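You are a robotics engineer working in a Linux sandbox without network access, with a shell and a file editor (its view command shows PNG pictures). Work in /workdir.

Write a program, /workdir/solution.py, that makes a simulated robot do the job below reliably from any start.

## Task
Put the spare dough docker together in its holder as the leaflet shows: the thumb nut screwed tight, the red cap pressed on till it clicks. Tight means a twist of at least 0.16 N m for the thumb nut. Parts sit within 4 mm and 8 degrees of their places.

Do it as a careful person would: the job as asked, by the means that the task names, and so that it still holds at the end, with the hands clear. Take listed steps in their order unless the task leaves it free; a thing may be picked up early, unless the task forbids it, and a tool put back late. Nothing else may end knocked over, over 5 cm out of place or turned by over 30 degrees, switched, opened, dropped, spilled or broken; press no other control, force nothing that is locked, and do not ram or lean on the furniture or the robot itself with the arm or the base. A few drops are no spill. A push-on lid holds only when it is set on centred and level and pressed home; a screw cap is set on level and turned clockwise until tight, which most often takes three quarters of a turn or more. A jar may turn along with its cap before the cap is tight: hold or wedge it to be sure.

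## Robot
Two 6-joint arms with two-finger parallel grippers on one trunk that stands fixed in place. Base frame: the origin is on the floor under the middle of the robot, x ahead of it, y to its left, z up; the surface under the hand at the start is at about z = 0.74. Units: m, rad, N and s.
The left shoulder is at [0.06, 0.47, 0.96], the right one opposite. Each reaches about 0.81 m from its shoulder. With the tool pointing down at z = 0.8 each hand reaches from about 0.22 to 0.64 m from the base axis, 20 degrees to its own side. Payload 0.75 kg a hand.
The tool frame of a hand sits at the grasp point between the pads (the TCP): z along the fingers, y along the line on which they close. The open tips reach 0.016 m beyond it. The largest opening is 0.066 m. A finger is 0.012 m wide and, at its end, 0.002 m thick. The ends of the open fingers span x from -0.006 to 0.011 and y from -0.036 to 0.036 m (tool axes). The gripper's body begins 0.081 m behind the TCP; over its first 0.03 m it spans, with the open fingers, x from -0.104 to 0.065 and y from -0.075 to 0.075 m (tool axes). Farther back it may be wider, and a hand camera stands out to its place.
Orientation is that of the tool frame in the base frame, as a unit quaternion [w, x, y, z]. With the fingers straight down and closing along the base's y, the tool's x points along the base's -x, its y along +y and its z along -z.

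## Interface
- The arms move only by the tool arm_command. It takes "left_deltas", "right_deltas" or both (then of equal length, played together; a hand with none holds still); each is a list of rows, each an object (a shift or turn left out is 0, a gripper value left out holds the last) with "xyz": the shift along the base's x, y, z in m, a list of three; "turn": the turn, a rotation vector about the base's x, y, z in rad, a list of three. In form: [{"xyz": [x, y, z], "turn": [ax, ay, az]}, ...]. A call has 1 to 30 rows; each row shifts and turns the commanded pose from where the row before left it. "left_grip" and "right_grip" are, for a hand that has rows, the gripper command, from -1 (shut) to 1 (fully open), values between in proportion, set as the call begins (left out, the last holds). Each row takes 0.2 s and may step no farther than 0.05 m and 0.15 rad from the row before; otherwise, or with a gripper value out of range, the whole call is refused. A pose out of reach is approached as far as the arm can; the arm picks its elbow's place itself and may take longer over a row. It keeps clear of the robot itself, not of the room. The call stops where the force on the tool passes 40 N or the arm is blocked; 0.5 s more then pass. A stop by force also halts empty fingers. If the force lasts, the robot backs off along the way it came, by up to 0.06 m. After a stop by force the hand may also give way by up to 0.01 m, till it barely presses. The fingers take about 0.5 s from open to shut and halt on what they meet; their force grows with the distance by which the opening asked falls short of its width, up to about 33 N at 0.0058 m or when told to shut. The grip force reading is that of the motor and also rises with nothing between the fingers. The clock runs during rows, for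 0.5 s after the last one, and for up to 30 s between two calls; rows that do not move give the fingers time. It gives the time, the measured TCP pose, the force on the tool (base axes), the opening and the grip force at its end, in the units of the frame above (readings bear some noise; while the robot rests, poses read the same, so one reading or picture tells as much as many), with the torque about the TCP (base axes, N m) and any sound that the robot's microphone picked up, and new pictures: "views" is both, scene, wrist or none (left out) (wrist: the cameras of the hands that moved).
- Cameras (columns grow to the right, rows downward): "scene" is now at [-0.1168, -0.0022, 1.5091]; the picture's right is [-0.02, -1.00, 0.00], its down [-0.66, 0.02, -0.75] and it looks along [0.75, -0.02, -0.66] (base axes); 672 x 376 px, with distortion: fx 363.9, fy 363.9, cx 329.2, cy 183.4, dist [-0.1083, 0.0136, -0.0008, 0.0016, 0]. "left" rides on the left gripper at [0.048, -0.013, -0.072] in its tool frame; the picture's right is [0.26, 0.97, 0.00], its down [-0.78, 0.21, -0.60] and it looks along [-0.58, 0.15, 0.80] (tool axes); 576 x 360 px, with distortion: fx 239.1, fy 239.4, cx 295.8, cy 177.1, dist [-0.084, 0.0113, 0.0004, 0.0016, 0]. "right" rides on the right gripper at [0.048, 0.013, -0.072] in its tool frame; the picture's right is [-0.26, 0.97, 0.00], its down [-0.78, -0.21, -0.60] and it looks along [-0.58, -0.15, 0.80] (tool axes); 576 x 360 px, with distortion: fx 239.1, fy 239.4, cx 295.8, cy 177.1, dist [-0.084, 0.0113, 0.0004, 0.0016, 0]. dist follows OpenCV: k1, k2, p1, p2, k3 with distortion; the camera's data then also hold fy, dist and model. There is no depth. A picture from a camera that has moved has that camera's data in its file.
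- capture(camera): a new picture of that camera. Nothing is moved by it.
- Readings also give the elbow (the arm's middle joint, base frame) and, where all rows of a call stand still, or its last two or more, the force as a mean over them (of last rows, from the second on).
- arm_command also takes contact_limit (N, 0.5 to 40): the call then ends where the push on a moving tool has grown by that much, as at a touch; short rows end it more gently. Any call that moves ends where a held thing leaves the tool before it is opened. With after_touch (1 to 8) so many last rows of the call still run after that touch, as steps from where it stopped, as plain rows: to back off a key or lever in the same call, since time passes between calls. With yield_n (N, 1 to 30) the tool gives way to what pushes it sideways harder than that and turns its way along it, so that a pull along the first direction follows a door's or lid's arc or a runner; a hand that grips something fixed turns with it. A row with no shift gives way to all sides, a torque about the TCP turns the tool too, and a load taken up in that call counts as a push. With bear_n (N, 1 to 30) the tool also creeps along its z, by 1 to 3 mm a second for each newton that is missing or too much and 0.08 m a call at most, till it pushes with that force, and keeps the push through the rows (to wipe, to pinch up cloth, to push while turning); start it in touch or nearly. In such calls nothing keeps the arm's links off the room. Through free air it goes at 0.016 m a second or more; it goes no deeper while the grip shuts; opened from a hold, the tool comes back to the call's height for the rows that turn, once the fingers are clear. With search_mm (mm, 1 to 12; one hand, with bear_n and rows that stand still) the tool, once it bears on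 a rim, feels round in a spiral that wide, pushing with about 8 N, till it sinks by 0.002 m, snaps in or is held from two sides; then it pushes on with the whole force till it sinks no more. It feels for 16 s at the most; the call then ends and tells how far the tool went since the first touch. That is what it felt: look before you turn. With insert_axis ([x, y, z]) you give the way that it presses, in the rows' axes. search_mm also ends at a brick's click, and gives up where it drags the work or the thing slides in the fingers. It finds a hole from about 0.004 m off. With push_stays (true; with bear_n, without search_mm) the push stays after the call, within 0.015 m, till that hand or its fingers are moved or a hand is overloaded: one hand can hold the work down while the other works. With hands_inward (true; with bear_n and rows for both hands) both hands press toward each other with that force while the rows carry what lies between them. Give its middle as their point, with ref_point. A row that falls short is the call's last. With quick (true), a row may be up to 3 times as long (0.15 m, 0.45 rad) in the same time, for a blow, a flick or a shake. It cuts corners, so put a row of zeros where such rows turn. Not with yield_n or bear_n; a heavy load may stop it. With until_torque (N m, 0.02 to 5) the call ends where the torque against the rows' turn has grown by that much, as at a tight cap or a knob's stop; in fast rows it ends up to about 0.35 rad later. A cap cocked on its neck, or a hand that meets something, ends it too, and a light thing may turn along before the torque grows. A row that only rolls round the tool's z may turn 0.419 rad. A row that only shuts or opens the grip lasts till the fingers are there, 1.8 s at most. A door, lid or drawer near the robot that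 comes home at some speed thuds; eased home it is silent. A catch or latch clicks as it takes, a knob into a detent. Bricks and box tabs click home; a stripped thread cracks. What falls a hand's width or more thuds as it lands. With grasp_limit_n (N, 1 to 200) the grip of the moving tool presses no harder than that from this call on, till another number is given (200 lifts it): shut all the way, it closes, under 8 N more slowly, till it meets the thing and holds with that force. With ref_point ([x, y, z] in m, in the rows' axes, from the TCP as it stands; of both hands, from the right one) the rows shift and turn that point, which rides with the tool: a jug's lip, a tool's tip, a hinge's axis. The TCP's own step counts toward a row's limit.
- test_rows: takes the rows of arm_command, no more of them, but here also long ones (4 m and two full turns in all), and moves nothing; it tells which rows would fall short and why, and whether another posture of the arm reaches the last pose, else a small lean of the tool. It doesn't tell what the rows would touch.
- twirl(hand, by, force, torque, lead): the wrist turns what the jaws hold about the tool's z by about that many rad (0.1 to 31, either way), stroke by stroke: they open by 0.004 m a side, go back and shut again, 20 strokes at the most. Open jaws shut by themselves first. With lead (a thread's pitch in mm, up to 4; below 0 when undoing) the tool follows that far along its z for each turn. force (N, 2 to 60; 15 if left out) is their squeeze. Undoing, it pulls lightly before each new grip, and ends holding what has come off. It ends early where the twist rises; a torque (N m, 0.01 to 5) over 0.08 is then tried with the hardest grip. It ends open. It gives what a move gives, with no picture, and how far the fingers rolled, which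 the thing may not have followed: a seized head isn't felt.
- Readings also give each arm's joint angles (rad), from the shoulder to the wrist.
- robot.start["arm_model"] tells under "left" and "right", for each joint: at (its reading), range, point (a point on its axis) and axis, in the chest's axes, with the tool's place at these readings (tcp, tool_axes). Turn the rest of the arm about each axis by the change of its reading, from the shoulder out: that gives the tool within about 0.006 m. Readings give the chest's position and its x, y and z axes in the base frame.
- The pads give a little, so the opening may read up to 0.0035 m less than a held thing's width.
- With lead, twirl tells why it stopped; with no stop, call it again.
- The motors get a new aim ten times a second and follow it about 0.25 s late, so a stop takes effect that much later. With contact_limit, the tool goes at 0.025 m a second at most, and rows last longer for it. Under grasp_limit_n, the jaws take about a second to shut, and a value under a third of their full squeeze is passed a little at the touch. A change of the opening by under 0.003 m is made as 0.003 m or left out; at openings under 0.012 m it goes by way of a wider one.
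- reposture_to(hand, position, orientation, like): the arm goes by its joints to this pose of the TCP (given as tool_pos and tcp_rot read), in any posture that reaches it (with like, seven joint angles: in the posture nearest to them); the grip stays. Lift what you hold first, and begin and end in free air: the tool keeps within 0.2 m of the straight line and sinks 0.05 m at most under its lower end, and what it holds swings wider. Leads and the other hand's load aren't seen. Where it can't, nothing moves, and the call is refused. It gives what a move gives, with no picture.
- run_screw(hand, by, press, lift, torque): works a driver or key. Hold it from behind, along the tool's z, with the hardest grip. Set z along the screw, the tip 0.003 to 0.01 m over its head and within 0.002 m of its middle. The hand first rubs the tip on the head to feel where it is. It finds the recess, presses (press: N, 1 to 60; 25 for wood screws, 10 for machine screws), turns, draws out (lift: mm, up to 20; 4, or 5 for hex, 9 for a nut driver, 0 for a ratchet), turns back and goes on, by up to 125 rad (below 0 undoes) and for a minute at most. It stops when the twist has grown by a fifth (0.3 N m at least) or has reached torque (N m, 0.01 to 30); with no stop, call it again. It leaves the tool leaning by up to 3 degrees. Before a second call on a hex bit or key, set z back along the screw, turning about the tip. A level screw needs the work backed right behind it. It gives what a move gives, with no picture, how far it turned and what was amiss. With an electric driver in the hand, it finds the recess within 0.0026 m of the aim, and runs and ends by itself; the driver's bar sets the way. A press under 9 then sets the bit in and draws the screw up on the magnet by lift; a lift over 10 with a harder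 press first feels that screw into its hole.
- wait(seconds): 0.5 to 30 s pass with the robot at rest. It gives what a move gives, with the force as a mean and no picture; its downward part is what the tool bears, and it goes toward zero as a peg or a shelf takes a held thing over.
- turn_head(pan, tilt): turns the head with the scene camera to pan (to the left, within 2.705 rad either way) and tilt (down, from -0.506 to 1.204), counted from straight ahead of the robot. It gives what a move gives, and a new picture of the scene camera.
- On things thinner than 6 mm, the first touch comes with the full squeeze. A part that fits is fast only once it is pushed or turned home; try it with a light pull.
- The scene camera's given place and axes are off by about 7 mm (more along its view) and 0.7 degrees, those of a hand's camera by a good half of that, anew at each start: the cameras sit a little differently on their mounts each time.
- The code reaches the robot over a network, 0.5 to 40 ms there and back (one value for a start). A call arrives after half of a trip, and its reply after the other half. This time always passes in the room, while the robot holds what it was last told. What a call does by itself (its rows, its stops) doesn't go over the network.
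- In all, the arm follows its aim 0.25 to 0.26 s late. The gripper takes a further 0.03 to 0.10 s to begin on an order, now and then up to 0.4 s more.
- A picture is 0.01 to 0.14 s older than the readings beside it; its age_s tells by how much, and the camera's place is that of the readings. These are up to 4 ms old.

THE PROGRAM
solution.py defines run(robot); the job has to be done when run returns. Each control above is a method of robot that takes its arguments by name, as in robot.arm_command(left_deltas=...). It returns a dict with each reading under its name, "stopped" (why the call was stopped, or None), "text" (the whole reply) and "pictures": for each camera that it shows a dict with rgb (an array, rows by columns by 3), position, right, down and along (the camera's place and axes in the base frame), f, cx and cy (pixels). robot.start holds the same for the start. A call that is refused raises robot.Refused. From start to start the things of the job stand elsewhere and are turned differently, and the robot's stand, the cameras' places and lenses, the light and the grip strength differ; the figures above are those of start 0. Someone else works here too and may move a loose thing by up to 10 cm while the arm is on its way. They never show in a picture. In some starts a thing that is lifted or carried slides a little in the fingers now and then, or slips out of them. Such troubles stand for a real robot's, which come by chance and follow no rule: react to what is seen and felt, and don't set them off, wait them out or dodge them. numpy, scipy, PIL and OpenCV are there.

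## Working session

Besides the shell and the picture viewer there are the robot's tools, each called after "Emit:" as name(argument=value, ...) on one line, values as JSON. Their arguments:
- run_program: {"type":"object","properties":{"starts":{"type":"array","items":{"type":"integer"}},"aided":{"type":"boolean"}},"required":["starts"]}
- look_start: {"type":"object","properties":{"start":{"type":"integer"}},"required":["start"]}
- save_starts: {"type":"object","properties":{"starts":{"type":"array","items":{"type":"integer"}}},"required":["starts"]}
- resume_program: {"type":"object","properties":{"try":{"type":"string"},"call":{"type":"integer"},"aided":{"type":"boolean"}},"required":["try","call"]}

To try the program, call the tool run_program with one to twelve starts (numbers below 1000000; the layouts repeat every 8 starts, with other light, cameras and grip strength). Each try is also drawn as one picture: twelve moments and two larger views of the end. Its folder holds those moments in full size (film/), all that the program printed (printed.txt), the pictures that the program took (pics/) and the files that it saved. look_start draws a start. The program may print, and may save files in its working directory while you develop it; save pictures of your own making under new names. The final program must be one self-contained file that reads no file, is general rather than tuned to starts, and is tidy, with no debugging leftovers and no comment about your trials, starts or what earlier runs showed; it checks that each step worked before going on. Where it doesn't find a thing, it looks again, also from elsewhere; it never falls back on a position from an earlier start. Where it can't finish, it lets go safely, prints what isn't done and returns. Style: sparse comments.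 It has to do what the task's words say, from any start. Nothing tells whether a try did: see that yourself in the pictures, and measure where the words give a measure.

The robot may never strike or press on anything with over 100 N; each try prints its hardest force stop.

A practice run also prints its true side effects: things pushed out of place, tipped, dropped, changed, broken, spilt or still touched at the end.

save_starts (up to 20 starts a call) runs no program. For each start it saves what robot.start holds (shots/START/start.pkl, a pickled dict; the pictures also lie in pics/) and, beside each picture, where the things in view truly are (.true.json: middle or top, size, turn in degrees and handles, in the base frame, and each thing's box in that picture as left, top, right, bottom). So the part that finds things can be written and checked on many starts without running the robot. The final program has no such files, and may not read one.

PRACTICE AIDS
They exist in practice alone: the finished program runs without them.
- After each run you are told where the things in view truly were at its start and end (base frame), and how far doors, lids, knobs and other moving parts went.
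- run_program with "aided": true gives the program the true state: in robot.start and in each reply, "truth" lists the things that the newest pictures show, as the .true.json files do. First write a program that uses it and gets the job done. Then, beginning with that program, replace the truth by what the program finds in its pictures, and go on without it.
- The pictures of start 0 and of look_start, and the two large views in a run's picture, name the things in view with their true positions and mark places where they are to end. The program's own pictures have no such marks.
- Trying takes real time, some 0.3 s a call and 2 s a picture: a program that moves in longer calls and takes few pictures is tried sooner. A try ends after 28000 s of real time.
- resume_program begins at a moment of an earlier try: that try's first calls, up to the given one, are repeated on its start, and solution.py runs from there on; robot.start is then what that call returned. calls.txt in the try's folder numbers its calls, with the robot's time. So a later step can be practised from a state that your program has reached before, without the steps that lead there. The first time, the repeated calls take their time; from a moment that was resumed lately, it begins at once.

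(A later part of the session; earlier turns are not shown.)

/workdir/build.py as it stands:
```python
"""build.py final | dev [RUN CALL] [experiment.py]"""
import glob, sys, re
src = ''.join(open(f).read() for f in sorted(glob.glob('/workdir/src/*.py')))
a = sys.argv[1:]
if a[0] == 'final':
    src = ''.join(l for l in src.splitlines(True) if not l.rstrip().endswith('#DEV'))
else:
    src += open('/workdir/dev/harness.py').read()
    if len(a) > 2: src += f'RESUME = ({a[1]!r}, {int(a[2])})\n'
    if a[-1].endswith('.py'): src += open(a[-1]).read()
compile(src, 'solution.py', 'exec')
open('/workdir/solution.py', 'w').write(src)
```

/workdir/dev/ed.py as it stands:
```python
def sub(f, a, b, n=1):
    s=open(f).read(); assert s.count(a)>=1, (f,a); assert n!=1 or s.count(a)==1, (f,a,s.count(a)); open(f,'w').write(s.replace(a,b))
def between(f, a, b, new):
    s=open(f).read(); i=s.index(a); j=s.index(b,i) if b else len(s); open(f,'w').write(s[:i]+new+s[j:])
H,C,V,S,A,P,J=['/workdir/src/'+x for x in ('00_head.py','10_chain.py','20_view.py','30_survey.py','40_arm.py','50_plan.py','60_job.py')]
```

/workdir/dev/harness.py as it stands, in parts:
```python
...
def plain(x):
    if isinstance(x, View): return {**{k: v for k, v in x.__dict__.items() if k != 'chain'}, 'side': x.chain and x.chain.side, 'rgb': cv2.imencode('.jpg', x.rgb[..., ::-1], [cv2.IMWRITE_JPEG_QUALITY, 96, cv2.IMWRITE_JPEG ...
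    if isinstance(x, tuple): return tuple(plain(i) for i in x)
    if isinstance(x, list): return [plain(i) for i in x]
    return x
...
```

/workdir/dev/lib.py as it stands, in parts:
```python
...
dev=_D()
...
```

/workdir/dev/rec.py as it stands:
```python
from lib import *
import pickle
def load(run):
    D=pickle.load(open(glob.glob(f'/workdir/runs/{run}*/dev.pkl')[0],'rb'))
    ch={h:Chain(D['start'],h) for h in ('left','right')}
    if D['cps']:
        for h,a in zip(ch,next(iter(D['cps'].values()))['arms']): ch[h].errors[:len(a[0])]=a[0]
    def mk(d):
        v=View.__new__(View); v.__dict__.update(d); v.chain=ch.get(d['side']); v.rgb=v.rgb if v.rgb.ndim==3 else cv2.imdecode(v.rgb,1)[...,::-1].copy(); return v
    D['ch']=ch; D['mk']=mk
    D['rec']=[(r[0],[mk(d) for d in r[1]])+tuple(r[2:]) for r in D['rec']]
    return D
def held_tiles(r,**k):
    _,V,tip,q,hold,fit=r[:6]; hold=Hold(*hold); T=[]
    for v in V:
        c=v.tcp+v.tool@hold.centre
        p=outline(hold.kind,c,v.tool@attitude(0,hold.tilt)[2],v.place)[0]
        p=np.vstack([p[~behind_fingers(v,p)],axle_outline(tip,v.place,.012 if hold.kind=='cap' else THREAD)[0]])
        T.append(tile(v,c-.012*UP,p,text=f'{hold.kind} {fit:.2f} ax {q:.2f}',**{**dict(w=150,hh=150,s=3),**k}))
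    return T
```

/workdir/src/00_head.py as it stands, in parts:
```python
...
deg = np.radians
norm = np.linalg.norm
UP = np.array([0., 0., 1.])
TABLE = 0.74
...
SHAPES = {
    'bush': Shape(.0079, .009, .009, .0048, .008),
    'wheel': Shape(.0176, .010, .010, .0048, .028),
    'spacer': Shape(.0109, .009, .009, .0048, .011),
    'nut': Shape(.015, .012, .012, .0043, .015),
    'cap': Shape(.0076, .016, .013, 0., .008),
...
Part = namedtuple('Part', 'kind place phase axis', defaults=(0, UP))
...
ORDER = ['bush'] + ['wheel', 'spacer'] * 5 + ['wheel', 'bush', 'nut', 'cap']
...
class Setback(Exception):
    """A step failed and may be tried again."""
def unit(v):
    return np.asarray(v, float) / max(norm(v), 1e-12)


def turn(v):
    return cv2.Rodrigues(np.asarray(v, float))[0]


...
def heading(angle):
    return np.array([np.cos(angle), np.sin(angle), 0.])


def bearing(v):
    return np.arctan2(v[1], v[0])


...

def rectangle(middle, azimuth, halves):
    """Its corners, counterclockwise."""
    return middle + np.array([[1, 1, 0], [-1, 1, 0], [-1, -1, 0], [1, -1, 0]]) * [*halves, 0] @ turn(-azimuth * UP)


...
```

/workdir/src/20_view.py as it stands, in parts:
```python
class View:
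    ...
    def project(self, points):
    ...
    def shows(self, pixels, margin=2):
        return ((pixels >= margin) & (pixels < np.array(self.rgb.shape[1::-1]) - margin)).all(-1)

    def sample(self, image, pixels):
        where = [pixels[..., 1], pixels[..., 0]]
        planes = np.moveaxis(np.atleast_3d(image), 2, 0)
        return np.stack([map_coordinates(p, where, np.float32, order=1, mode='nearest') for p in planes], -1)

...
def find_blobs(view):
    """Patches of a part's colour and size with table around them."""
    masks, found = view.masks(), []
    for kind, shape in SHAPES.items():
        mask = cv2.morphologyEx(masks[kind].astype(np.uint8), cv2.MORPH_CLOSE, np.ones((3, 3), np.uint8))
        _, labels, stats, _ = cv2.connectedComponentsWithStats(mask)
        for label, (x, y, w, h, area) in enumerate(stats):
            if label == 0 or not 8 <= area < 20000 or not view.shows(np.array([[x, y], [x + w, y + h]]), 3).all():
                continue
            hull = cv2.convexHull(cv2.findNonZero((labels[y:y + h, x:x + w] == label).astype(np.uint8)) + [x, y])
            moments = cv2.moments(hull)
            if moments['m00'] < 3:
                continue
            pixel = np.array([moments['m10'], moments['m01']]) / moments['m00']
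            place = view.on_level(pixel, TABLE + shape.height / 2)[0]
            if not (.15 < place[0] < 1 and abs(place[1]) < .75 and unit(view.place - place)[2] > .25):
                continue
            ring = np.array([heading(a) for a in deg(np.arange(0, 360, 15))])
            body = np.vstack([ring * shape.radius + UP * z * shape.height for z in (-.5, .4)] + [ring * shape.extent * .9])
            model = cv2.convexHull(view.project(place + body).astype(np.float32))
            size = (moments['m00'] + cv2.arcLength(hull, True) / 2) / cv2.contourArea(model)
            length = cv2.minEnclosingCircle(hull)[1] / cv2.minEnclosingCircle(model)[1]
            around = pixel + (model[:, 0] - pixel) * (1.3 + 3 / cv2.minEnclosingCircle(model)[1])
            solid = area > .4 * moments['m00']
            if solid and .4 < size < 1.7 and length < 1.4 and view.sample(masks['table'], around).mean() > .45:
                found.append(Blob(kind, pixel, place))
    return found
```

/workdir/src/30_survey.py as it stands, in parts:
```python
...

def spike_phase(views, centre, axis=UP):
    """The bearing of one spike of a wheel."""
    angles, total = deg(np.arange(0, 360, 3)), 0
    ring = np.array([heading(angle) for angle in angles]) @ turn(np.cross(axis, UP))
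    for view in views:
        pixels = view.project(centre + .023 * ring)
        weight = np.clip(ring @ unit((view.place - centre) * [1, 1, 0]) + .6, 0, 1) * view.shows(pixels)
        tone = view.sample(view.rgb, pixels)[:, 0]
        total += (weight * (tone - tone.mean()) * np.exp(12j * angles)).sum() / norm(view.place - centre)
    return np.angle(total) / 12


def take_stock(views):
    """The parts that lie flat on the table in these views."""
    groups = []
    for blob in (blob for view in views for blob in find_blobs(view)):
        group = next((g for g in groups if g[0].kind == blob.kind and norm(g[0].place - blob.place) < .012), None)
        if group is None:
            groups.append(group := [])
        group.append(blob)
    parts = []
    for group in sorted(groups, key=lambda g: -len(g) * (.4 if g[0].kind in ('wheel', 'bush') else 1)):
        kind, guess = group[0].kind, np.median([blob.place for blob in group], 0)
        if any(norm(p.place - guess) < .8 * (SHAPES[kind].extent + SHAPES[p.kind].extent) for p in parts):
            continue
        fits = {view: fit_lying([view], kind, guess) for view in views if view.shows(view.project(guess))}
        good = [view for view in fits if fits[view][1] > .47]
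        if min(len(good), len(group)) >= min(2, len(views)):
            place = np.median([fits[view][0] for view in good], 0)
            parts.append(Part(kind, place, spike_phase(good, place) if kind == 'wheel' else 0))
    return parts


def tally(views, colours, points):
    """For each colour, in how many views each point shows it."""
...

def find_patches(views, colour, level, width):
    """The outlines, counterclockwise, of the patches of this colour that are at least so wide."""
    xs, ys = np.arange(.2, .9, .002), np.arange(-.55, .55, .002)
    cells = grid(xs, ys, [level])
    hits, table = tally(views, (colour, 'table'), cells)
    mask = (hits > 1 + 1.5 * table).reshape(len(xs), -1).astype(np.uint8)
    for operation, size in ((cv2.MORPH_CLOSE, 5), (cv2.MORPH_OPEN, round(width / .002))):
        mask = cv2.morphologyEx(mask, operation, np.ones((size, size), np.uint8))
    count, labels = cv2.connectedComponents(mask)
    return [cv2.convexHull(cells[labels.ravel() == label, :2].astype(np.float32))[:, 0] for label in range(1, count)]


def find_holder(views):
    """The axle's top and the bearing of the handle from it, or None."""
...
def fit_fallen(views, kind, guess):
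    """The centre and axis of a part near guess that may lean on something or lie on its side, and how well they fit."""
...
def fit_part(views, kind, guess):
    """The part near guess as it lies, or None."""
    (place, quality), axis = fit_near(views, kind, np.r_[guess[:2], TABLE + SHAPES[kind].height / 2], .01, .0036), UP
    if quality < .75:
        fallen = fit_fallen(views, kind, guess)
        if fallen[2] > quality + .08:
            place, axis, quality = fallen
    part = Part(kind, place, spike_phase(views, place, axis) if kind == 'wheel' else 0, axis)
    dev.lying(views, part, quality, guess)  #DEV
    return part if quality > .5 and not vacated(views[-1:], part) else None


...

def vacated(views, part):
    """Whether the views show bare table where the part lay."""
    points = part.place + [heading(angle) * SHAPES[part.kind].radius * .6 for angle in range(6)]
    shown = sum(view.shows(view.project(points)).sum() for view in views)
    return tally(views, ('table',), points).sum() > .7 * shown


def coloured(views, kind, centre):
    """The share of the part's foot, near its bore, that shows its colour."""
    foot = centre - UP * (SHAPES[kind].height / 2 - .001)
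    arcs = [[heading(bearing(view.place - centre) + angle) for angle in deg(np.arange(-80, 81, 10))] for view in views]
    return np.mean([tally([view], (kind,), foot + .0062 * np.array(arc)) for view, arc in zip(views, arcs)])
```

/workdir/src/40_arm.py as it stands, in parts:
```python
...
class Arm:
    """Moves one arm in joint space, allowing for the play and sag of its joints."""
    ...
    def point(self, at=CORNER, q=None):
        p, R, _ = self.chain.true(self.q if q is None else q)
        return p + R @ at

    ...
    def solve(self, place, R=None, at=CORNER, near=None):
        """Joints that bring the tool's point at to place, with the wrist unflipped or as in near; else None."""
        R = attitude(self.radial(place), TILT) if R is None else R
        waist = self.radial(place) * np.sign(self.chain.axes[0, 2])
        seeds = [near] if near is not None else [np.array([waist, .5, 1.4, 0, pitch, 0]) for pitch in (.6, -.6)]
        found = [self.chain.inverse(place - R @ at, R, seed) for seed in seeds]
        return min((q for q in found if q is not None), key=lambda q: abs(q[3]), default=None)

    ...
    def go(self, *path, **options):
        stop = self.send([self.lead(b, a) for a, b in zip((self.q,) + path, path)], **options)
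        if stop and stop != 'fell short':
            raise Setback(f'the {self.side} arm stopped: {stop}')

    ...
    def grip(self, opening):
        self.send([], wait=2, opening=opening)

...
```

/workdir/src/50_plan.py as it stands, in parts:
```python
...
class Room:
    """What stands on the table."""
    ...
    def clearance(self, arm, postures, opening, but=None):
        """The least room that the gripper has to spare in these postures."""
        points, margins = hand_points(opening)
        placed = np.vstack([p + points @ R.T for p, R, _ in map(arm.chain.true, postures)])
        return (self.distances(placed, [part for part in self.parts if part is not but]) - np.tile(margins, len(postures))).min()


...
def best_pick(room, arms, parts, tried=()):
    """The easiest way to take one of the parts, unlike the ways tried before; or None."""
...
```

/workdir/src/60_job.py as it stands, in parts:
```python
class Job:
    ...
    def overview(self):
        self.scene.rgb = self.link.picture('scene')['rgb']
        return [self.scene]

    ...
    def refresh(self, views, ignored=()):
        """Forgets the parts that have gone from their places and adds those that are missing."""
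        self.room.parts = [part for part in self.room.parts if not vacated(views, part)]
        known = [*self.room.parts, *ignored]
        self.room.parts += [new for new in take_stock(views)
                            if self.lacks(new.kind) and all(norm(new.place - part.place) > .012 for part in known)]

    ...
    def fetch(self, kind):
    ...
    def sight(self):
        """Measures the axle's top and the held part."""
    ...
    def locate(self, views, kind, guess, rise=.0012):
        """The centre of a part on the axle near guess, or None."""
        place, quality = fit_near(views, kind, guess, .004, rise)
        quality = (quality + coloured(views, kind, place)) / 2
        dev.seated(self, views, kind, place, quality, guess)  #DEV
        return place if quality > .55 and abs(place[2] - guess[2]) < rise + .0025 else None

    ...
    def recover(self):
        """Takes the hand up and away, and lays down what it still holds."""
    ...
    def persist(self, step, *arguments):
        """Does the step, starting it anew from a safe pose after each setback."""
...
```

```bash
cat /tmp/bash_jobs.1000/7a7c1f5c9c3b/stdout /tmp/bash_jobs.1000/7a7c1f5c9c3b/stderr
```

```text
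172
025_start57 wheel 0.72 0.66 gain -0.05 lean 1 [ 0.06 -0.08 -0.02] 5.0s
024_start44 wheel 0.78 0.74 gain -0.04 lean 0 [-0.2   0.    0.09] 4.8s
025_start61 spacer 0.80 0.76 gain -0.04 lean 2 [ 0.04 -0.06  0.12] 9.9s
024_start44 wheel 0.71 0.68 gain -0.03 lean 0 [ 0.86 -0.3  -0.31] 5.0s
025_start57 wheel 0.70 0.71 gain 0.01 lean 0 [-0.17 -0.1   0.1 ] 5.4s
025_start63 spacer 0.92 0.95 gain 0.03 lean 1 [0.06 0.01 0.04] 9.1s
025_start58 wheel 0.64 0.68 gain 0.04 lean 1 [ 0.29 -0.1  -0.13] 4.6s
025_start60 wheel 0.72 0.76 gain 0.04 lean 0 [-0.01  0.    0.  ] 4.8s
025_start62 spacer 0.89 0.93 gain 0.04 lean 1 [0.11 0.11 0.01] 10.9s
025_start63 cap 0.96 1.00 gain 0.04 lean 1 [-0.17 -0.08  0.21] 8.0s
024_start44 bush 0.65 0.70 gain 0.05 lean 2 [0.14 0.03 0.09] 9.7s
024_start44 bush 0.90 0.94 gain 0.05 lean 1 [-0.02  0.01  0.11] 10.7s
024_start45 bush 0.87 0.91 gain 0.05 lean 1 [-0.01 -0.02  0.08] 9.3s
024_start49 spacer 0.90 0.95 gain 0.05 lean 1 [0.05 0.04 0.08] 11.1s
025_start63 bush 0.89 0.94 gain 0.05 lean 1 [-0.07 -0.09  0.11] 9.6s
024_start45 spacer 0.70 0.76 gain 0.06 lean 0 [-0.01  0.02  0.03] 10.5s
025_start57 bush 0.90 0.96 gain 0.06 lean 2 [0.05 0.01 0.1 ] 9.1s
025_start57 spacer 0.91 0.97 gain 0.06 lean 1 [0.03 0.01 0.06] 10.2s
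025_start58 bush 0.89 0.95 gain 0.06 lean 1 [-0.02 -0.04  0.15] 10.1s
025_start57 spacer 0.91 0.98 gain 0.07 lean 1 [0.09 0.08 0.04] 9.9s
025_start58 cap 0.91 0.98 gain 0.07 lean 2 [-0.11 -0.06  0.26] 8.6s
025_start62 spacer 0.74 0.82 gain 0.08 lean 1 [0.07 0.06 0.03] 9.3s
024_start45 bush 0.84 0.93 gain 0.09 lean 1 [-0.05 -0.    0.13] 8.8s
024_start50 wheel 0.00 0.10 gain 0.10 lean 22 [12.53 -7.89 20.86] 5.1s
025_start59 bush 0.71 0.81 gain 0.10 lean 0 [-0.07 -0.11  0.25] 9.5s
025_start63 wheel 0.01 0.14 gain 0.13 lean 18 [  6.51 -23.49  17.12] 4.6s
025_start62 wheel 0.34 0.62 gain 0.29 lean 11 [8.13 6.24 6.93] 5.0s
025_start57 wheel 0.09 0.43 gain 0.35 lean 20 [ 7.85 -8.02  9.07] 4.8s
```

View /tmp/m.png

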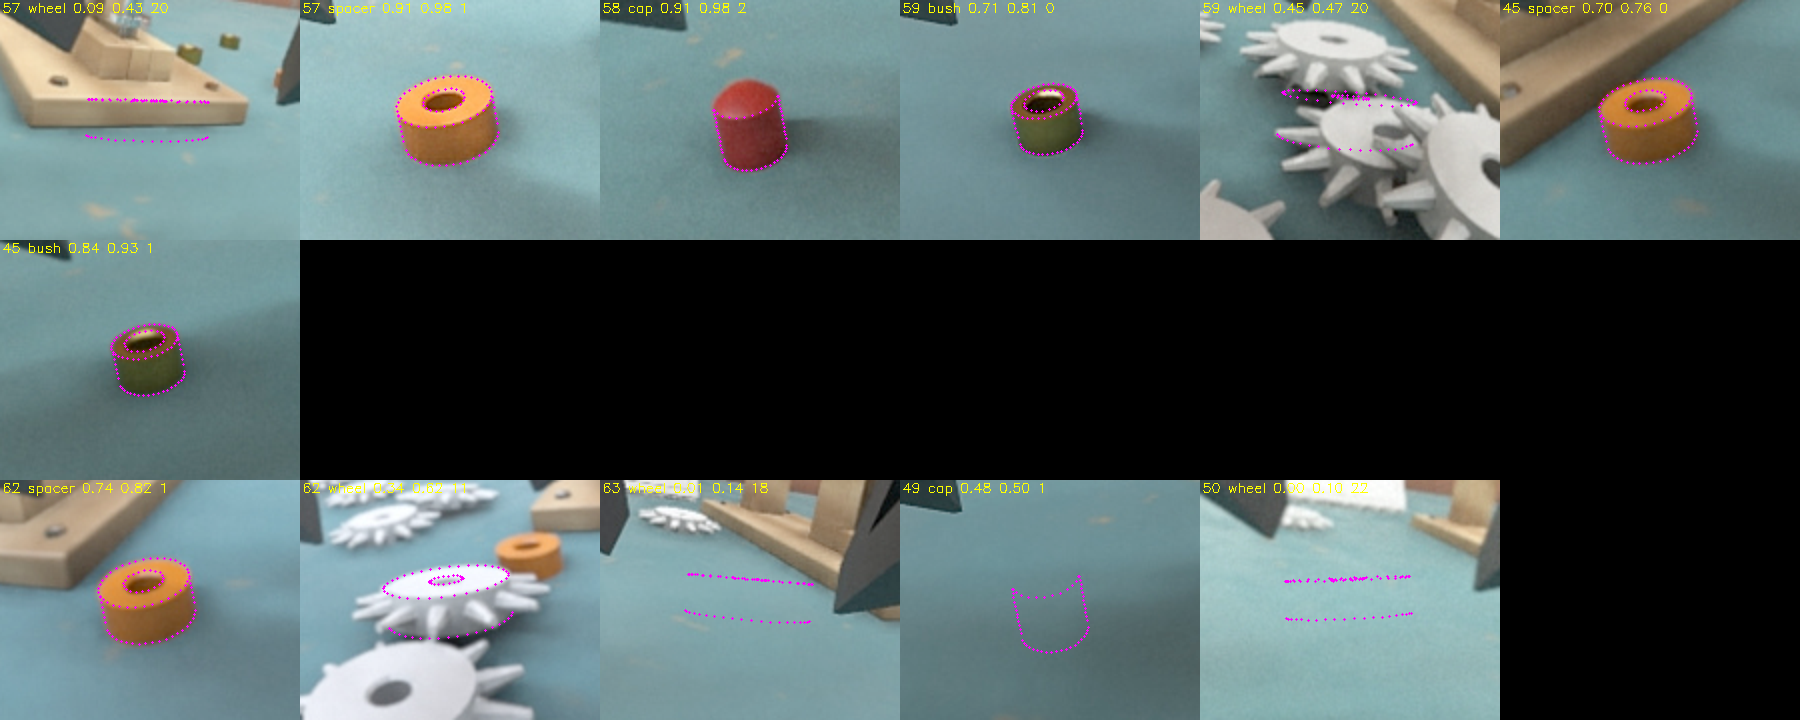

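```bash
cd /workdir; cat > /tmp/t5.py <<'E'
from rec import *
def hue(views, part):
    side=unit(np.cross(part.axis,[.6,.8,0.01])); ring=np.array([turn(part.axis*a)@side for a in deg(np.arange(0,360,20))])
    return tally(views,(part.kind,),part.place+ring*SHAPES[part.kind].radius*.75).mean()/len(views)
R={}
for run in [f'025_start{s}' for s in range(56,64)]+[f'024_start{s}' for s in (44,45,47,49,50,54)]+[f'022_start{s}' for s in (30,37,38,40,46,51)]:
    D=load(run)
    for r in D['rec']:
        if r[0]!='lying': continue
        V,part,q,guess=r[1:5]; p=Part(*part)
        R.setdefault(p.kind,[]).append((round(hue(V[1:],p),2),round(float(q),2),run[-2:]))
for k in R: print(k,len(R[k]),[(float(a),b,c) for a,b,c in sorted(R[k])[:9]], np.median([a for a,_,_ in R[k]]))
E
cd dev; PYTHONPATH=$PYTHONPATH:/workdir/dev python3 /tmp/t5.py
```

```text
wheel 130 [(0.0, 0.0, '50'), (0.0, 0.01, '51'), (0.0, 0.01, '63'), (0.0, 0.09, '57'), (0.56, 0.34, '62'), (0.67, 0.45, '59'), (0.89, 0.75, '44'), (0.94, 0.64, '45'), (0.94, 0.68, '45')] 1.0
spacer 85 [(0.0, 0.03, '38'), (1.0, 0.7, '45'), (1.0, 0.73, '46'), (1.0, 0.74, '51'), (1.0, 0.74, '62'), (1.0, 0.77, '37'), (1.0, 0.78, '49'), (1.0, 0.8, '61'), (1.0, 0.85, '30')] 1.0
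bush 41 [(0.44, 0.17, '30'), (0.83, 0.95, '47'), (0.89, 0.65, '44'), (0.89, 0.9, '61'), (0.94, 0.81, '60'), (0.94, 0.85, '38'), (0.94, 0.86, '56'), (0.94, 0.89, '58'), (0.94, 0.92, '57')] 1.0
nut 20 [(0.5, 0.77, '60'), (0.5, 0.78, '62'), (0.5, 0.82, '58'), (0.56, 0.79, '49'), (0.56, 0.81, '51'), (0.56, 0.84, '54'), (0.56, 0.84, '56'), (0.56, 0.84, '59'), (0.56, 0.87, '50')] 0.61
cap 21 [(0.0, 0.48, '49'), (0.89, 0.97, '50'), (0.94, 0.91, '58'), (1.0, 0.9, '46'), (1.0, 0.96, '30'), (1.0, 0.96, '49'), (1.0, 0.96, '57'), (1.0, 0.96, '63'), (1.0, 0.97, '38')] 1.0
```

```bash
cd /workdir; python3 - <<'E'
exec(open('dev/ed.py').read())
sub(H,'''def rectangle(''','''def ring(angles, axis=UP):
    """Unit vectors at these bearings, leaning with the axis."""
    return np.array([heading(angle) for angle in angles]) @ turn(np.cross(axis, UP))


def rectangle(''')
between(S,"def spike_phase","def take_stock",'''def spike_phase(views, centre, axis=UP):
    """The bearing of one spike of a wheel."""
    angles, total = deg(np.arange(0, 360, 3)), 0
    spokes = ring(angles, axis)
    for view in views:
        pixels = view.project(centre + .023 * spokes)
        weight = np.clip(spokes @ unit((view.place - centre) * [1, 1, 0]) + .6, 0, 1) * view.shows(pixels)
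        tone = view.sample(view.rgb, pixels)[:, 0]
        total += (weight * (tone - tone.mean()) * np.exp(12j * angles)).sum() / norm(view.place - centre)
    return np.angle(total) / 12


''')
between(S,"def vacated",None,'''def coloured_foot(views, kind, centre):
    """The share of a stacked part's foot, near its bore, that shows its colour."""
    foot, arc = centre - UP * (SHAPES[kind].height / 2 - .001), deg(np.arange(-80, 81, 10))
    return np.mean([tally([view], (kind,), foot + .0062 * ring(bearing(view.place - centre) + arc)) for view in views])
''')
sub(S,"def find_patches",'''def coloured(views, colour, part):
    """The share of the part's place that shows this colour."""
    points = part.place + .65 * SHAPES[part.kind].radius * ring(deg(np.arange(0, 360, 20)), part.axis)
    return tally(views, (colour,), points).sum() / max(1, sum(view.shows(view.project(points)).sum() for view in views))


def find_patches''')
sub(S,"    if quality < .75:\n        fallen = fit_fallen(views, kind, guess)\n        if fallen[2] > quality + .08:","    if quality < .7:\n        fallen = fit_fallen(views, kind, guess)\n        if fallen[2] > quality + .05:")
sub(S,"quality > .5 and not vacated(views[-1:], part)","quality > .5 and coloured(views[-1:], kind, part) > .3")
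sub(J,"if not vacated(views, part)]","if coloured(views, 'table', part) < .7]")
sub(J,"coloured(views, kind, place)","coloured_foot(views, kind, place)")
sub(V,'''            ring = np.array([heading(a) for a in deg(np.arange(0, 360, 15))])
            body = np.vstack([ring * shape.radius + UP * z * shape.height for z in (-.5, .4)] + [ring * shape.extent * .9])
''','''            rim = ring(deg(np.arange(0, 360, 15)))
            body = np.vstack([rim * shape.radius + UP * z * shape.height for z in (-.5, .4)] + [rim * shape.extent * .9])
''')
E
cat > dev/x7.py <<'E'
def x_drop(job):
    job.persist(job.survey)
    rng = np.random.default_rng(int(abs(job.tip[0]) * 1e7))
    real_carry = Arm.carry
    state = {'at': None}
    def carry(arm, goal):
        if state['at'] is None: return real_carry(arm, goal)
        state['n'] += 1
        share = np.clip(state['at'] - (state['n'] - 1), 0, 1)
        if share >= 1 and state['n'] == 1: return real_carry(arm, goal)
        state['at'] = None
        arm.go(arm.q + share * (goal - arm.q))
        p = arm.point(job.hold.centre)
        if p[2] > .79:
            R = turn(heading(rng.uniform(0, 7)) * rng.uniform(0, .45)) @ arm.axes
            q = arm.solve(p, R, job.hold.centre, arm.q)
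            if q is not None and abs(q - arm.q).max() < 1.2 and job.room.clearance(arm, [q], .04) > .004: arm.go(q)
        arm.grip(.066); arm.grip(0)
        raise Setback(f'DROP at {p * 1e3}')
    Arm.carry = carry
    while job.done < len(ORDER):
        kind = ORDER[job.done]
        job.offered = False
        state.update(n=0, at=rng.uniform(1.3, 1.9) if kind == 'wheel' else rng.uniform(.15, .6))
        try:
            if kind in ('nut', 'cap'):
                job.persist(lambda: (job.fetch(kind), job.sight())); job.recover()
            else: job.persist(job.mount, kind)
            job.done += 1
        except Trouble as e:
            print('GAVE UP', kind, e); dev.rec.append(('tour', plain(job.overview()), None)); ORDER.pop(job.done)
EXPERIMENT = x_drop
E
cp -r src bak/src_$(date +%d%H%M)
cat > /tmp/t6.py <<'E'
from rec import *
D=load('025_start56')
V=[r for r in D['rec'] if r[0]=='survey'][0][1]
room=Room(*find_holder(V),find_patches(V,'wheel',TABLE+.005,.07),[])
class L: reply=D['start']
arms=[Arm(L,h) for h in ('left','right')]
print(arms[0].chain.limits)
for kind in ('spacer','cap'):
  for x in (.7,.62,.54,.46,.38,.3):
    row=[]
    for y in (.05,-.15,-.2,-.3,-.45):
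        row.append(''.join({None:'.'}.get(p:=best_pick(room,arms,[Part(kind,np.array([x,y,.751]),0,heading(a))]) and None or p, None) or p.arm.side[0] if False else ((lambda p:'.' if p is None else p.arm.side[0])(best_pick(room,arms,[Part(kind,np.array([x,y,.751]),0,heading(a))]))) for a in deg(np.arange(0,360,45))))
    print(kind,x,row)
E
sed -i 's/{None:.*if False else //' /tmp/t6.py; cd dev; PYTHONPATH=$PYTHONPATH:/workdir/dev python3 /tmp/t6.py
```

```text
[[-3.05  3.05]
 [-1.82  1.22]
 [ 0.03  3.11]
 [-3.05  3.05]
 [-1.83  2.2 ]
 [-3.05  3.05]]
spacer 0.7 ['........', '........', '........', '........', '........']
spacer 0.62 ['........', '........', 'rr..rr..', 'rrrrrrrr', '.rrr.rrr']
spacer 0.54 ['........', '........', 'rrrrrrrr', 'rrrrrrrr', 'rrrrrrrr']
spacer 0.46 ['lll.lll.', 'rrr.rrr.', 'rrrrrrrr', 'rrrrrrrr', 'rrrrrrrr']
spacer 0.38 ['llllllll', 'rrrrrrrr', 'rrrrrrrr', 'rrrrrrrr', 'rrrrrrrr']
spacer 0.3 ['llllllll', 'rrrrrrrr', 'rrrrrrrr', 'rrrrrrrr', 'rrrrrrrr']
cap 0.7 ['........', '........', '........', '........', '........']
cap 0.62 ['........', '........', '....rr..', '...rrrr.', '..rr.rr.']
cap 0.54 ['........', '.....rr.', '....rrrr', 'rrrrrrrr', 'rrrr.rrr']
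cap 0.46 ['.ll.ll..', '....rrr.', 'r.rrrrrr', 'rrrrrrrr', 'rrrrrrrr']
cap 0.38 ['llllrlll', 'rrrrr.rr', 'rrrrrrrr', 'rrrrrrrr', 'rrrrrrrr']
cap 0.3 ['llllrlll', 'rrrrrrrr', 'rrrrrrrr', 'rrrrrrrr', 'rrrrrrrr']
```

```bash
cd /workdir; python3 build.py dev dev/x7.py
```

```text
(no output)
```

Emit:
run_program(starts=[64,65,66,67,68,69], aided=true)

```text
start 64: the program ran to its end; ended at 2242 s after 1882 calls; force stops 0; side effects: furador wheel on the floor; picture: runs/026_start64/film.png
truly, at the start (base frame, m): spiked wheel middle [0.421, 0.05, 0.745], turned -72.0 degrees; wheel spacer middle [0.48, -0.126, 0.744], turned -65.0 degrees; spiked wheel middle [0.421, 0.158, 0.745], turned -59.0 degrees; wheel spacer middle [0.548, -0.141, 0.744], turned -106.0 degrees; spiked wheel middle [0.475, 0.254, 0.745], turned -92.0 degrees; wheel spacer middle [0.518, -0.361, 0.744], turned -82.0 degrees; spiked wheel middle [0.525, 0.021, 0.745], turned -48.0 degrees; wheel spacer middle [0.535, -0.207, 0.744], turned -79.0 degrees; spiked wheel middle [0.563, 0.134, 0.745], turned -75.0 degrees; wheel spacer middle [0.59, -0.275, 0.744], turned -83.0 degrees; spiked wheel middle [0.6, 0.237, 0.745], turned -36.0 degrees; brass bush middle [0.607, -0.228, 0.744], turned -76.0 degrees; thumb nut middle [0.356, -0.3, 0.746], turned -129.0 degrees; axle cap middle [0.547, -0.299, 0.748], turned -114.0 degrees; docker frame middle [0.626, -0.07, 0.838], turned -90.0 degrees
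truly, at the end (base frame, m): brass bush middle [0.629, -0.163, 0.748], turned -49.0 degrees; spiked wheel middle [0.535, -0.071, 0.827], turned -21.0 degrees; spiked wheel middle [0.534, -0.071, 0.79], turned -67.0 degrees; wheel spacer middle [0.534, -0.072, 0.874], turned -63.0 degrees; spiked wheel middle [0.535, -0.071, 0.809], turned -121.0 degrees; wheel spacer middle [0.534, -0.072, 0.856], turned 41.0 degrees; spiked wheel middle [0.534, -0.072, 0.846], turned -120.0 degrees; wheel spacer middle [0.534, -0.071, 0.837], turned -29.0 degrees; spiked wheel middle [0.534, -0.072, 0.865], turned -62.0 degrees; thumb nut middle [0.505, -0.178, 0.746], turned -124.0 degrees; docker frame middle [0.625, -0.07, 0.838], turned -89.0 degrees
                                                                                                                                                                                                                                                                                                                                                                                                                                                                                                                                                                                                                                                                                                                                                                                                                                                                                                                                                                                                                                                                                                                                                                                                                                                                                                                                                                                                                                                                                                                                                                                                                                                                                                             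                                                                                                                                                                                                                                                                                                                                                                                                                                                                                                                                                                                                                                                                                                                                                                                                                                               
DONE calls 1882 clock 2241.9 real 2515

start 65: the program ran to its end; ended at 1671 s after 1322 calls; force stops 0; side effects: none; picture: runs/026_start65/film.png
truly, at the start (base frame, m): brass bush middle [0.647, -0.11, 0.744], turned -117.0 degrees; spiked wheel middle [0.453, 0.054, 0.745], turned -116.0 degrees; wheel spacer middle [0.438, -0.065, 0.744], turned -87.0 degrees; spiked wheel middle [0.463, 0.176, 0.745], turned -105.0 degrees; wheel spacer middle [0.381, -0.038, 0.744], turned -103.0 degrees; spiked wheel middle [0.478, 0.386, 0.745], turned -43.0 degrees; wheel spacer middle [0.391, -0.153, 0.744], turned -60.0 degrees; spiked wheel middle [0.58, 0.123, 0.745], turned -75.0 degrees; wheel spacer middle [0.5, -0.108, 0.744], turned -34.0 degrees; spiked wheel middle [0.586, 0.241, 0.745], turned -38.0 degrees; wheel spacer middle [0.55, -0.088, 0.744], turned -78.0 degrees; spiked wheel middle [0.583, 0.391, 0.745], turned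 -50.0 degrees; brass bush middle [0.597, -0.043, 0.744], turned -88.0 degrees; thumb nut middle [0.522, -0.32, 0.746], turned -118.0 degrees; axle cap middle [0.6, -0.242, 0.748], turned -68.0 degrees; docker frame middle [0.626, 0.03, 0.838], turned -90.0 degrees
truly, at the end (base frame, m): spiked wheel middle [0.534, 0.03, 0.809], turned 122.0 degrees; spiked wheel middle [0.534, 0.03, 0.79], turned -117.0 degrees; spiked wheel middle [0.534, 0.03, 0.884], turned 152.0 degrees; spiked wheel middle [0.535, 0.03, 0.846], turned 119.0 degrees; spiked wheel middle [0.535, 0.03, 0.827], turned 32.0 degrees; spiked wheel middle [0.535, 0.03, 0.865], turned -81.0 degrees; brass bush middle [0.596, -0.045, 0.748], turned -112.0 degrees; thumb nut middle [0.507, -0.134, 0.746], turned -120.0 degrees; axle cap middle [0.524, -0.098, 0.748], turned -40.0 degrees; dough docker leaflet middle [0.805, 0.3, 0.873], turned -105.0 degrees
                                                                                                                                                                                                                                                                                                                                                                                                                                                                                                                                                                                                                                                                                                                                                                                                                                                                                                                                                                                                                                                                                                                                                                                                                                                                                                                                                                                                                                                                                                              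                                                                                                                                                                                                                                                                                                                                                                                                                                                                                                                                                                                                                                                                                                                                                                                                                                                                                                                                                                                                                                              
DONE calls 1322 clock 1670.6 real 2211

start 66: the program ran to its end; ended at 2529 s after 2144 calls; force stops 2, the hardest at 230 N; side effects: furador wheel on the floor; picture: runs/026_start66/film.png
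truly, at the start (base frame, m): brass bush middle [0.467, 0.029, 0.744], turned -51.0 degrees; spiked wheel middle [0.449, 0.152, 0.745], turned -50.0 degrees; wheel spacer middle [0.54, -0.201, 0.744], turned -104.0 degrees; spiked wheel middle [0.467, 0.251, 0.745], turned -53.0 degrees; wheel spacer middle [0.423, -0.099, 0.744], turned -69.0 degrees; spiked wheel middle [0.405, 0.363, 0.745], turned -57.0 degrees; wheel spacer middle [0.529, -0.296, 0.744], turned -84.0 degrees; spiked wheel middle [0.68, 0.198, 0.745], turned -61.0 degrees; wheel spacer middle [0.515, -0.05, 0.744], turned -96.0 degrees; spiked wheel middle [0.586, 0.199, 0.745], turned -59.0 degrees; wheel spacer middle [0.444, -0.047, 0.744], turned -45.0 degrees; spiked wheel middle [0.613, 0.326, 0.745], turned -20.0 degrees; brass bush middle [0.653, -0.098, 0.744], turned -82.0 degrees; thumb nut middle [0.362, -0.185, 0.746], turned -107.0 degrees; axle cap middle [0.644, -0.313, 0.748], turned -66.0 degrees; docker frame middle [0.626, 0.03, 0.838], turned -90.0 degrees
truly, at the end (base frame, m): brass bush middle [0.534, 0.029, 0.874], turned -1.0 degrees; spiked wheel middle [0.535, 0.029, 0.79], turned 63.0 degrees; wheel spacer middle [0.534, 0.029, 0.837], turned 54.0 degrees; spiked wheel middle [0.534, 0.029, 0.809], turned -61.0 degrees; wheel spacer middle [0.534, 0.029, 0.856], turned -30.0 degrees; spiked wheel middle [0.534, 0.029, 0.846], turned 31.0 degrees; wheel spacer middle [0.534, 0.029, 0.865], turned -179.0 degrees; wheel spacer middle [0.535, 0.029, 0.799], turned -105.0 degrees; wheel spacer middle [0.534, 0.029, 0.818], turned 13.0 degrees; spiked wheel middle [0.535, 0.029, 0.827], turned -5.0 degrees; thumb nut middle [0.451, -0.097, 0.746], turned -103.0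 degrees; axle cap middle [0.648, -0.052, 0.748], turned -51.0 degrees
                                                                                                                                                                                                                                                                                                                                                                                                                                                                                                                                                                                                                                                                                                                                                                                                                                                                                                                                                                                                                                                                                                                                                                                                                                                                                                                                                                                                                                                                                                                                                                                                                                                                                                                                                                                                                                                                                                                                                                                                                                                                                                                                                                                                                                                                                                                                                                                                                         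                                                                                                                                   
DONE calls 2142 clock 2529.1 real 2790

start 67: the program ran to its end; ended at 2490 s after 2119 calls; force stops 0; side effects: furador wheel on the floor; picture: runs/026_start67/film.png
truly, at the start (base frame, m): brass bush middle [0.527, -0.029, 0.744], turned -101.0 degrees; spiked wheel middle [0.419, 0.128, 0.745], turned -104.0 degrees; wheel spacer middle [0.583, -0.196, 0.744], turned -107.0 degrees; spiked wheel middle [0.446, 0.261, 0.745], turned -94.0 degrees; wheel spacer middle [0.49, -0.118, 0.744], turned -109.0 degrees; spiked wheel middle [0.361, 0.281, 0.745], turned -43.0 degrees; wheel spacer middle [0.397, -0.189, 0.744], turned -67.0 degrees; spiked wheel middle [0.512, 0.139, 0.745], turned -77.0 degrees; wheel spacer middle [0.485, -0.056, 0.744], turned -61.0 degrees; spiked wheel middle [0.638, 0.197, 0.745], turned -74.0 degrees; wheel spacer middle [0.426, -0.057, 0.744], turned -42.0 degrees; spiked wheel middle [0.589, 0.382, 0.745], turned -47.0 degrees; brass bush middle [0.663, -0.17, 0.744], turned -100.0 degrees; thumb nut middle [0.525, -0.24, 0.746], turned -93.0 degrees; axle cap middle [0.557, -0.147, 0.748], turned -86.0 degrees; docker frame middle [0.626, 0.03, 0.838], turned -90.0 degrees
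truly, at the end (base frame, m): spiked wheel middle [0.535, 0.029, 0.79], turned -89.0 degrees; spiked wheel middle [0.535, 0.029, 0.827], turned -60.0 degrees; spiked wheel middle [0.534, 0.029, 0.809], turned -21.0 degrees; wheel spacer middle [0.534, 0.028, 0.874], turned -39.0 degrees; spiked wheel middle [0.534, 0.029, 0.865], turned 3.0 degrees; spiked wheel middle [0.535, 0.029, 0.846], turned -100.0 degrees; brass bush middle [0.626, -0.122, 0.748], turned -151.0 degrees; thumb nut middle [0.557, -0.195, 0.755], turned -90.0 degrees; axle cap middle [0.495, -0.101, 0.748], turned 98.0 degrees
                                                                                                                                                                                                                                                                                                                                                                                                                                                                                                                                                                                                                                                                                                                                                                                                                                                                                                                                                                                                                                                                                                                                                                                                                                                                                                                                                                                                                                                                                                                                                                                                                                                                                                                                                                                                                                                             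                                                                                                                                                                                                                                                                                                                                                                                                                                                                                                                                                                                                                                                                                               
DONE calls 2119 clock 2489.5 real 2860

start 68: the program ran to its end; ended at 1551 s after 1283 calls; force stops 0; side effects: none; picture: runs/026_start68/film.png
truly, at the start (base frame, m): brass bush middle [0.607, -0.146, 0.744], turned -80.0 degrees; spiked wheel middle [0.428, 0.047, 0.745], turned -95.0 degrees; wheel spacer middle [0.468, -0.086, 0.744], turned -97.0 degrees; spiked wheel middle [0.426, 0.132, 0.745], turned -56.0 degrees; wheel spacer middle [0.467, -0.274, 0.744], turned -92.0 degrees; spiked wheel middle [0.473, 0.275, 0.745], turned -71.0 degrees; wheel spacer middle [0.395, -0.199, 0.744], turned -107.0 degrees; spiked wheel middle [0.671, 0.095, 0.745], turned -68.0 degrees; wheel spacer middle [0.517, -0.198, 0.744], turned -61.0 degrees; spiked wheel middle [0.527, 0.11, 0.745], turned -42.0 degrees; wheel spacer middle [0.666, -0.158, 0.744], turned -79.0 degrees; spiked wheel middle [0.607, 0.237, 0.745], turned -35.0 degrees; brass bush middle [0.578, -0.223, 0.744], turned -97.0 degrees; thumb nut middle [0.577, -0.325, 0.746], turned -80.0 degrees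; axle cap middle [0.687, -0.236, 0.748], turned -102.0 degrees
truly, at the end (base frame, m): brass bush middle [0.534, -0.072, 0.874], turned -62.0 degrees; spiked wheel middle [0.209, -0.26, 0.745], turned -56.0 degrees; spiked wheel middle [0.535, -0.071, 0.79], turned -57.0 degrees; spiked wheel middle [0.534, -0.072, 0.846], turned 150.0 degrees; wheel spacer middle [0.534, -0.072, 0.856], turned -176.0 degrees; spiked wheel middle [0.728, 0.017, 0.745], turned -57.0 degrees; spiked wheel middle [0.535, -0.071, 0.809], turned -147.0 degrees; wheel spacer middle [0.534, -0.072, 0.865], turned -30.0 degrees; spiked wheel middle [0.534, -0.072, 0.827], turned -3.0 degrees; thumb nut middle [0.515, -0.166, 0.746], turned -51.0 degrees; axle cap middle [0.606, -0.227, 0.748], turned -160.0 degrees; docker frame middle [0.625, -0.07, 0.838], turned -89.0 degrees
                                                                                                                                                                                                                                                                                                                                                                                                                                                                                                                                                                                                                                                                                                                                                                                                                                                                                                                                                                                                                                                                                                                                                                                                                                                                                                                                                                                                                                                                                                                                                                                 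                                                                                                                                                                                                                                                                                                                                                                                                                                                                                                                                                                                                                                                                                                                                                                                                                                                                                                                                                                           
DONE calls 1281 clock 1551.2 real 1907

start 69: the program ran to its end; ended at 1822 s after 1463 calls; force stops 0; side effects: none; picture: runs/026_start69/film.png
truly, at the start (base frame, m): brass bush middle [0.615, -0.198, 0.744], turned -68.0 degrees; spiked wheel middle [0.4, -0.062, 0.745], turned -100.0 degrees; wheel spacer middle [0.527, -0.138, 0.744], turned -114.0 degrees; spiked wheel middle [0.451, 0.125, 0.745], turned -83.0 degrees; wheel spacer middle [0.478, -0.183, 0.744], turned -114.0 degrees; spiked wheel middle [0.393, 0.227, 0.745], turned -60.0 degrees; wheel spacer middle [0.513, -0.339, 0.744], turned -69.0 degrees; spiked wheel middle [0.518, 0.027, 0.745], turned -62.0 degrees; wheel spacer middle [0.637, -0.269, 0.744], turned -67.0 degrees; spiked wheel middle [0.545, 0.157, 0.745], turned -21.0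 degrees; wheel spacer middle [0.563, -0.237, 0.744], turned -75.0 degrees; spiked wheel middle [0.543, 0.265, 0.745], turned -18.0 degrees; brass bush middle [0.695, -0.258, 0.744], turned -91.0 degrees; thumb nut middle [0.599, -0.441, 0.746], turned -100.0 degrees; axle cap middle [0.656, -0.377, 0.748], turned -70.0 degrees; docker frame middle [0.626, -0.07, 0.838], turned -90.0 degrees
truly, at the end (base frame, m): brass bush middle [0.604, -0.153, 0.748], turned -5.0 degrees; spiked wheel middle [0.534, -0.07, 0.79], turned -119.0 degrees; spiked wheel middle [0.534, -0.072, 0.865], turned 159.0 degrees; spiked wheel middle [0.534, -0.071, 0.827], turned -123.0 degrees; wheel spacer middle [0.534, -0.072, 0.874], turned -24.0 degrees; spiked wheel middle [0.535, -0.072, 0.884], turned 87.0 degrees; wheel spacer middle [0.535, -0.072, 0.856], turned 63.0 degrees; spiked wheel middle [0.534, -0.071, 0.809], turned -38.0 degrees; spiked wheel middle [0.534, -0.071, 0.846], turned 172.0 degrees; thumb nut middle [0.547, -0.3, 0.746], turned -84.0 degrees; axle cap middle [0.605, -0.166, 0.748], turned 164.0 degrees; dough docker leaflet middle [0.784, 0.249, 0.873], turned -101.0 degrees; docker frame middle [0.625, -0.07, 0.838], turned -89.0 degrees
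                                                                                                                                                                                                                                                                                                                                                                                                                                                                                                                                                                                                                                                                                                                                                                                                                                                                                                                                                                                                                                                                                                                                                                                                                                                                                                                                                                                                                                                                                                                                                                                                                                                                                                                                                                                                                                                                                                                                                                                                                                                                                                                                                                                                                                                                                                                                                                                                                                                                                                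                                                            
DONE calls 1462 clock 1821.5 real 2347
```

```bash
cd /workdir; grep -B9 -A3 "passed its limit" runs/026_start66/printed.txt | grep -v "^SETBACK the .* arm" | cut -c1-230 | sed 's/  */ /g'
```

```text
 sink #295 r390 [-1.7 -0.7 -1.6] e[ 0 7 5 7 2 -7] F[-1.5 -0.2 5.2] Tz-0.04 w44.7
 shut #297 r392 [-0.3 -1. 0.8] e[ 0 17 4 -9 1 10] F[1.6 0. 0.2] Tz0.04 w33.0
 ! 302 arm_command ['heard: thud']
SETBACK DROP at [552.5 117.9 954.5]
== 3 wheel call 305 t 392 real 410
 STRAY spiked wheel [490. 171. 745.] yaw -87.0 tilt 0
 lying #314 left [490. 174.9 745.1] d[-0.9 0.3 0.1] lean 0 q 0.74 yaw -6 clr 4 T[-0. -3.9 -0.1] yaw -87.0 tilt 0
 trimmed #316 r420 [ 5.7 0.5 12.5] e[-4 19 5 -3 -2 0] F[0.6 0.3 0.2] Tz0.03 w44.1
 sink #317 r420 [ 0.2 -0.2 -2.2] e[-1 9 5 -9 -1 9] F[-0.7 -0.2 2.1] Tz-0.01 w44.1
 ! 319 arm_command ['stopped in row 1 (left hand): the force on the tool passed its limit at 230 N (the readings are from after the stop); the commanded pose is now the measured one'] [533.1 153.3 920.2]
 shut #319 r422 [ 57.3 8.8 160.5] e[ 0 20 6 0 2 0] F[0.5 0.3 2.8] Tz-0.04 w43.2
 ! 320 arm_command ['heard: thud, thud']
SETBACK the wheel could not be gripped
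--
== 5 wheel call 644 t 817 real 885
 stray wheel [656. 196. 751.] 0.34
 stray wheel [764. 306. 751.] 0.32
 lying #699 left [671.5 211.1 749.8] d[15.5 15.1 -6.2] lean 10 q 0.36 yaw -52 clr 3 T[ 8.5 -13.1 -4.8] yaw -61.0 tilt 0
 STOCK off [0, -1, 0, 0, 0]
 STRAY spiked wheel [527. 98. 749.] yaw -21.0 tilt 13
 lying #710 left [403.7 366.6 744.4] d[-0.1 0. -0.6] lean 0 q 0.74 yaw 6 clr 4 T[ 1.3 -3.6 0.6] yaw -57.0 tilt 0
 trimmed #712 r969 [ 6. -0.2 9.9] e[ 0 17 4 -8 -5 8] F[-0.5 -0. -2.5] Tz0.01 w44.1
 sink #713 r969 [ 0.6 0.8 -0.4] e[ 0 9 5 3 -7 -2] F[-0.6 -0.3 3. ] Tz-0.04 w44.1
 ! 715 arm_command ['stopped in row 1 (left hand): the force on the tool passed its limit at 40 N (the readings are from after the stop); the commanded pose is now the measured one'] [402.7 365.5 763.6]
 shut #715 r971 [2.1 0.2 1.3] e[ 0 15 6 0 2 0] F[ 0.5 -0. 1.9] Tz0.00 w37.8
SETBACK the wheel could not be gripped
== 5 wheel call 719 t 900 real 974
```

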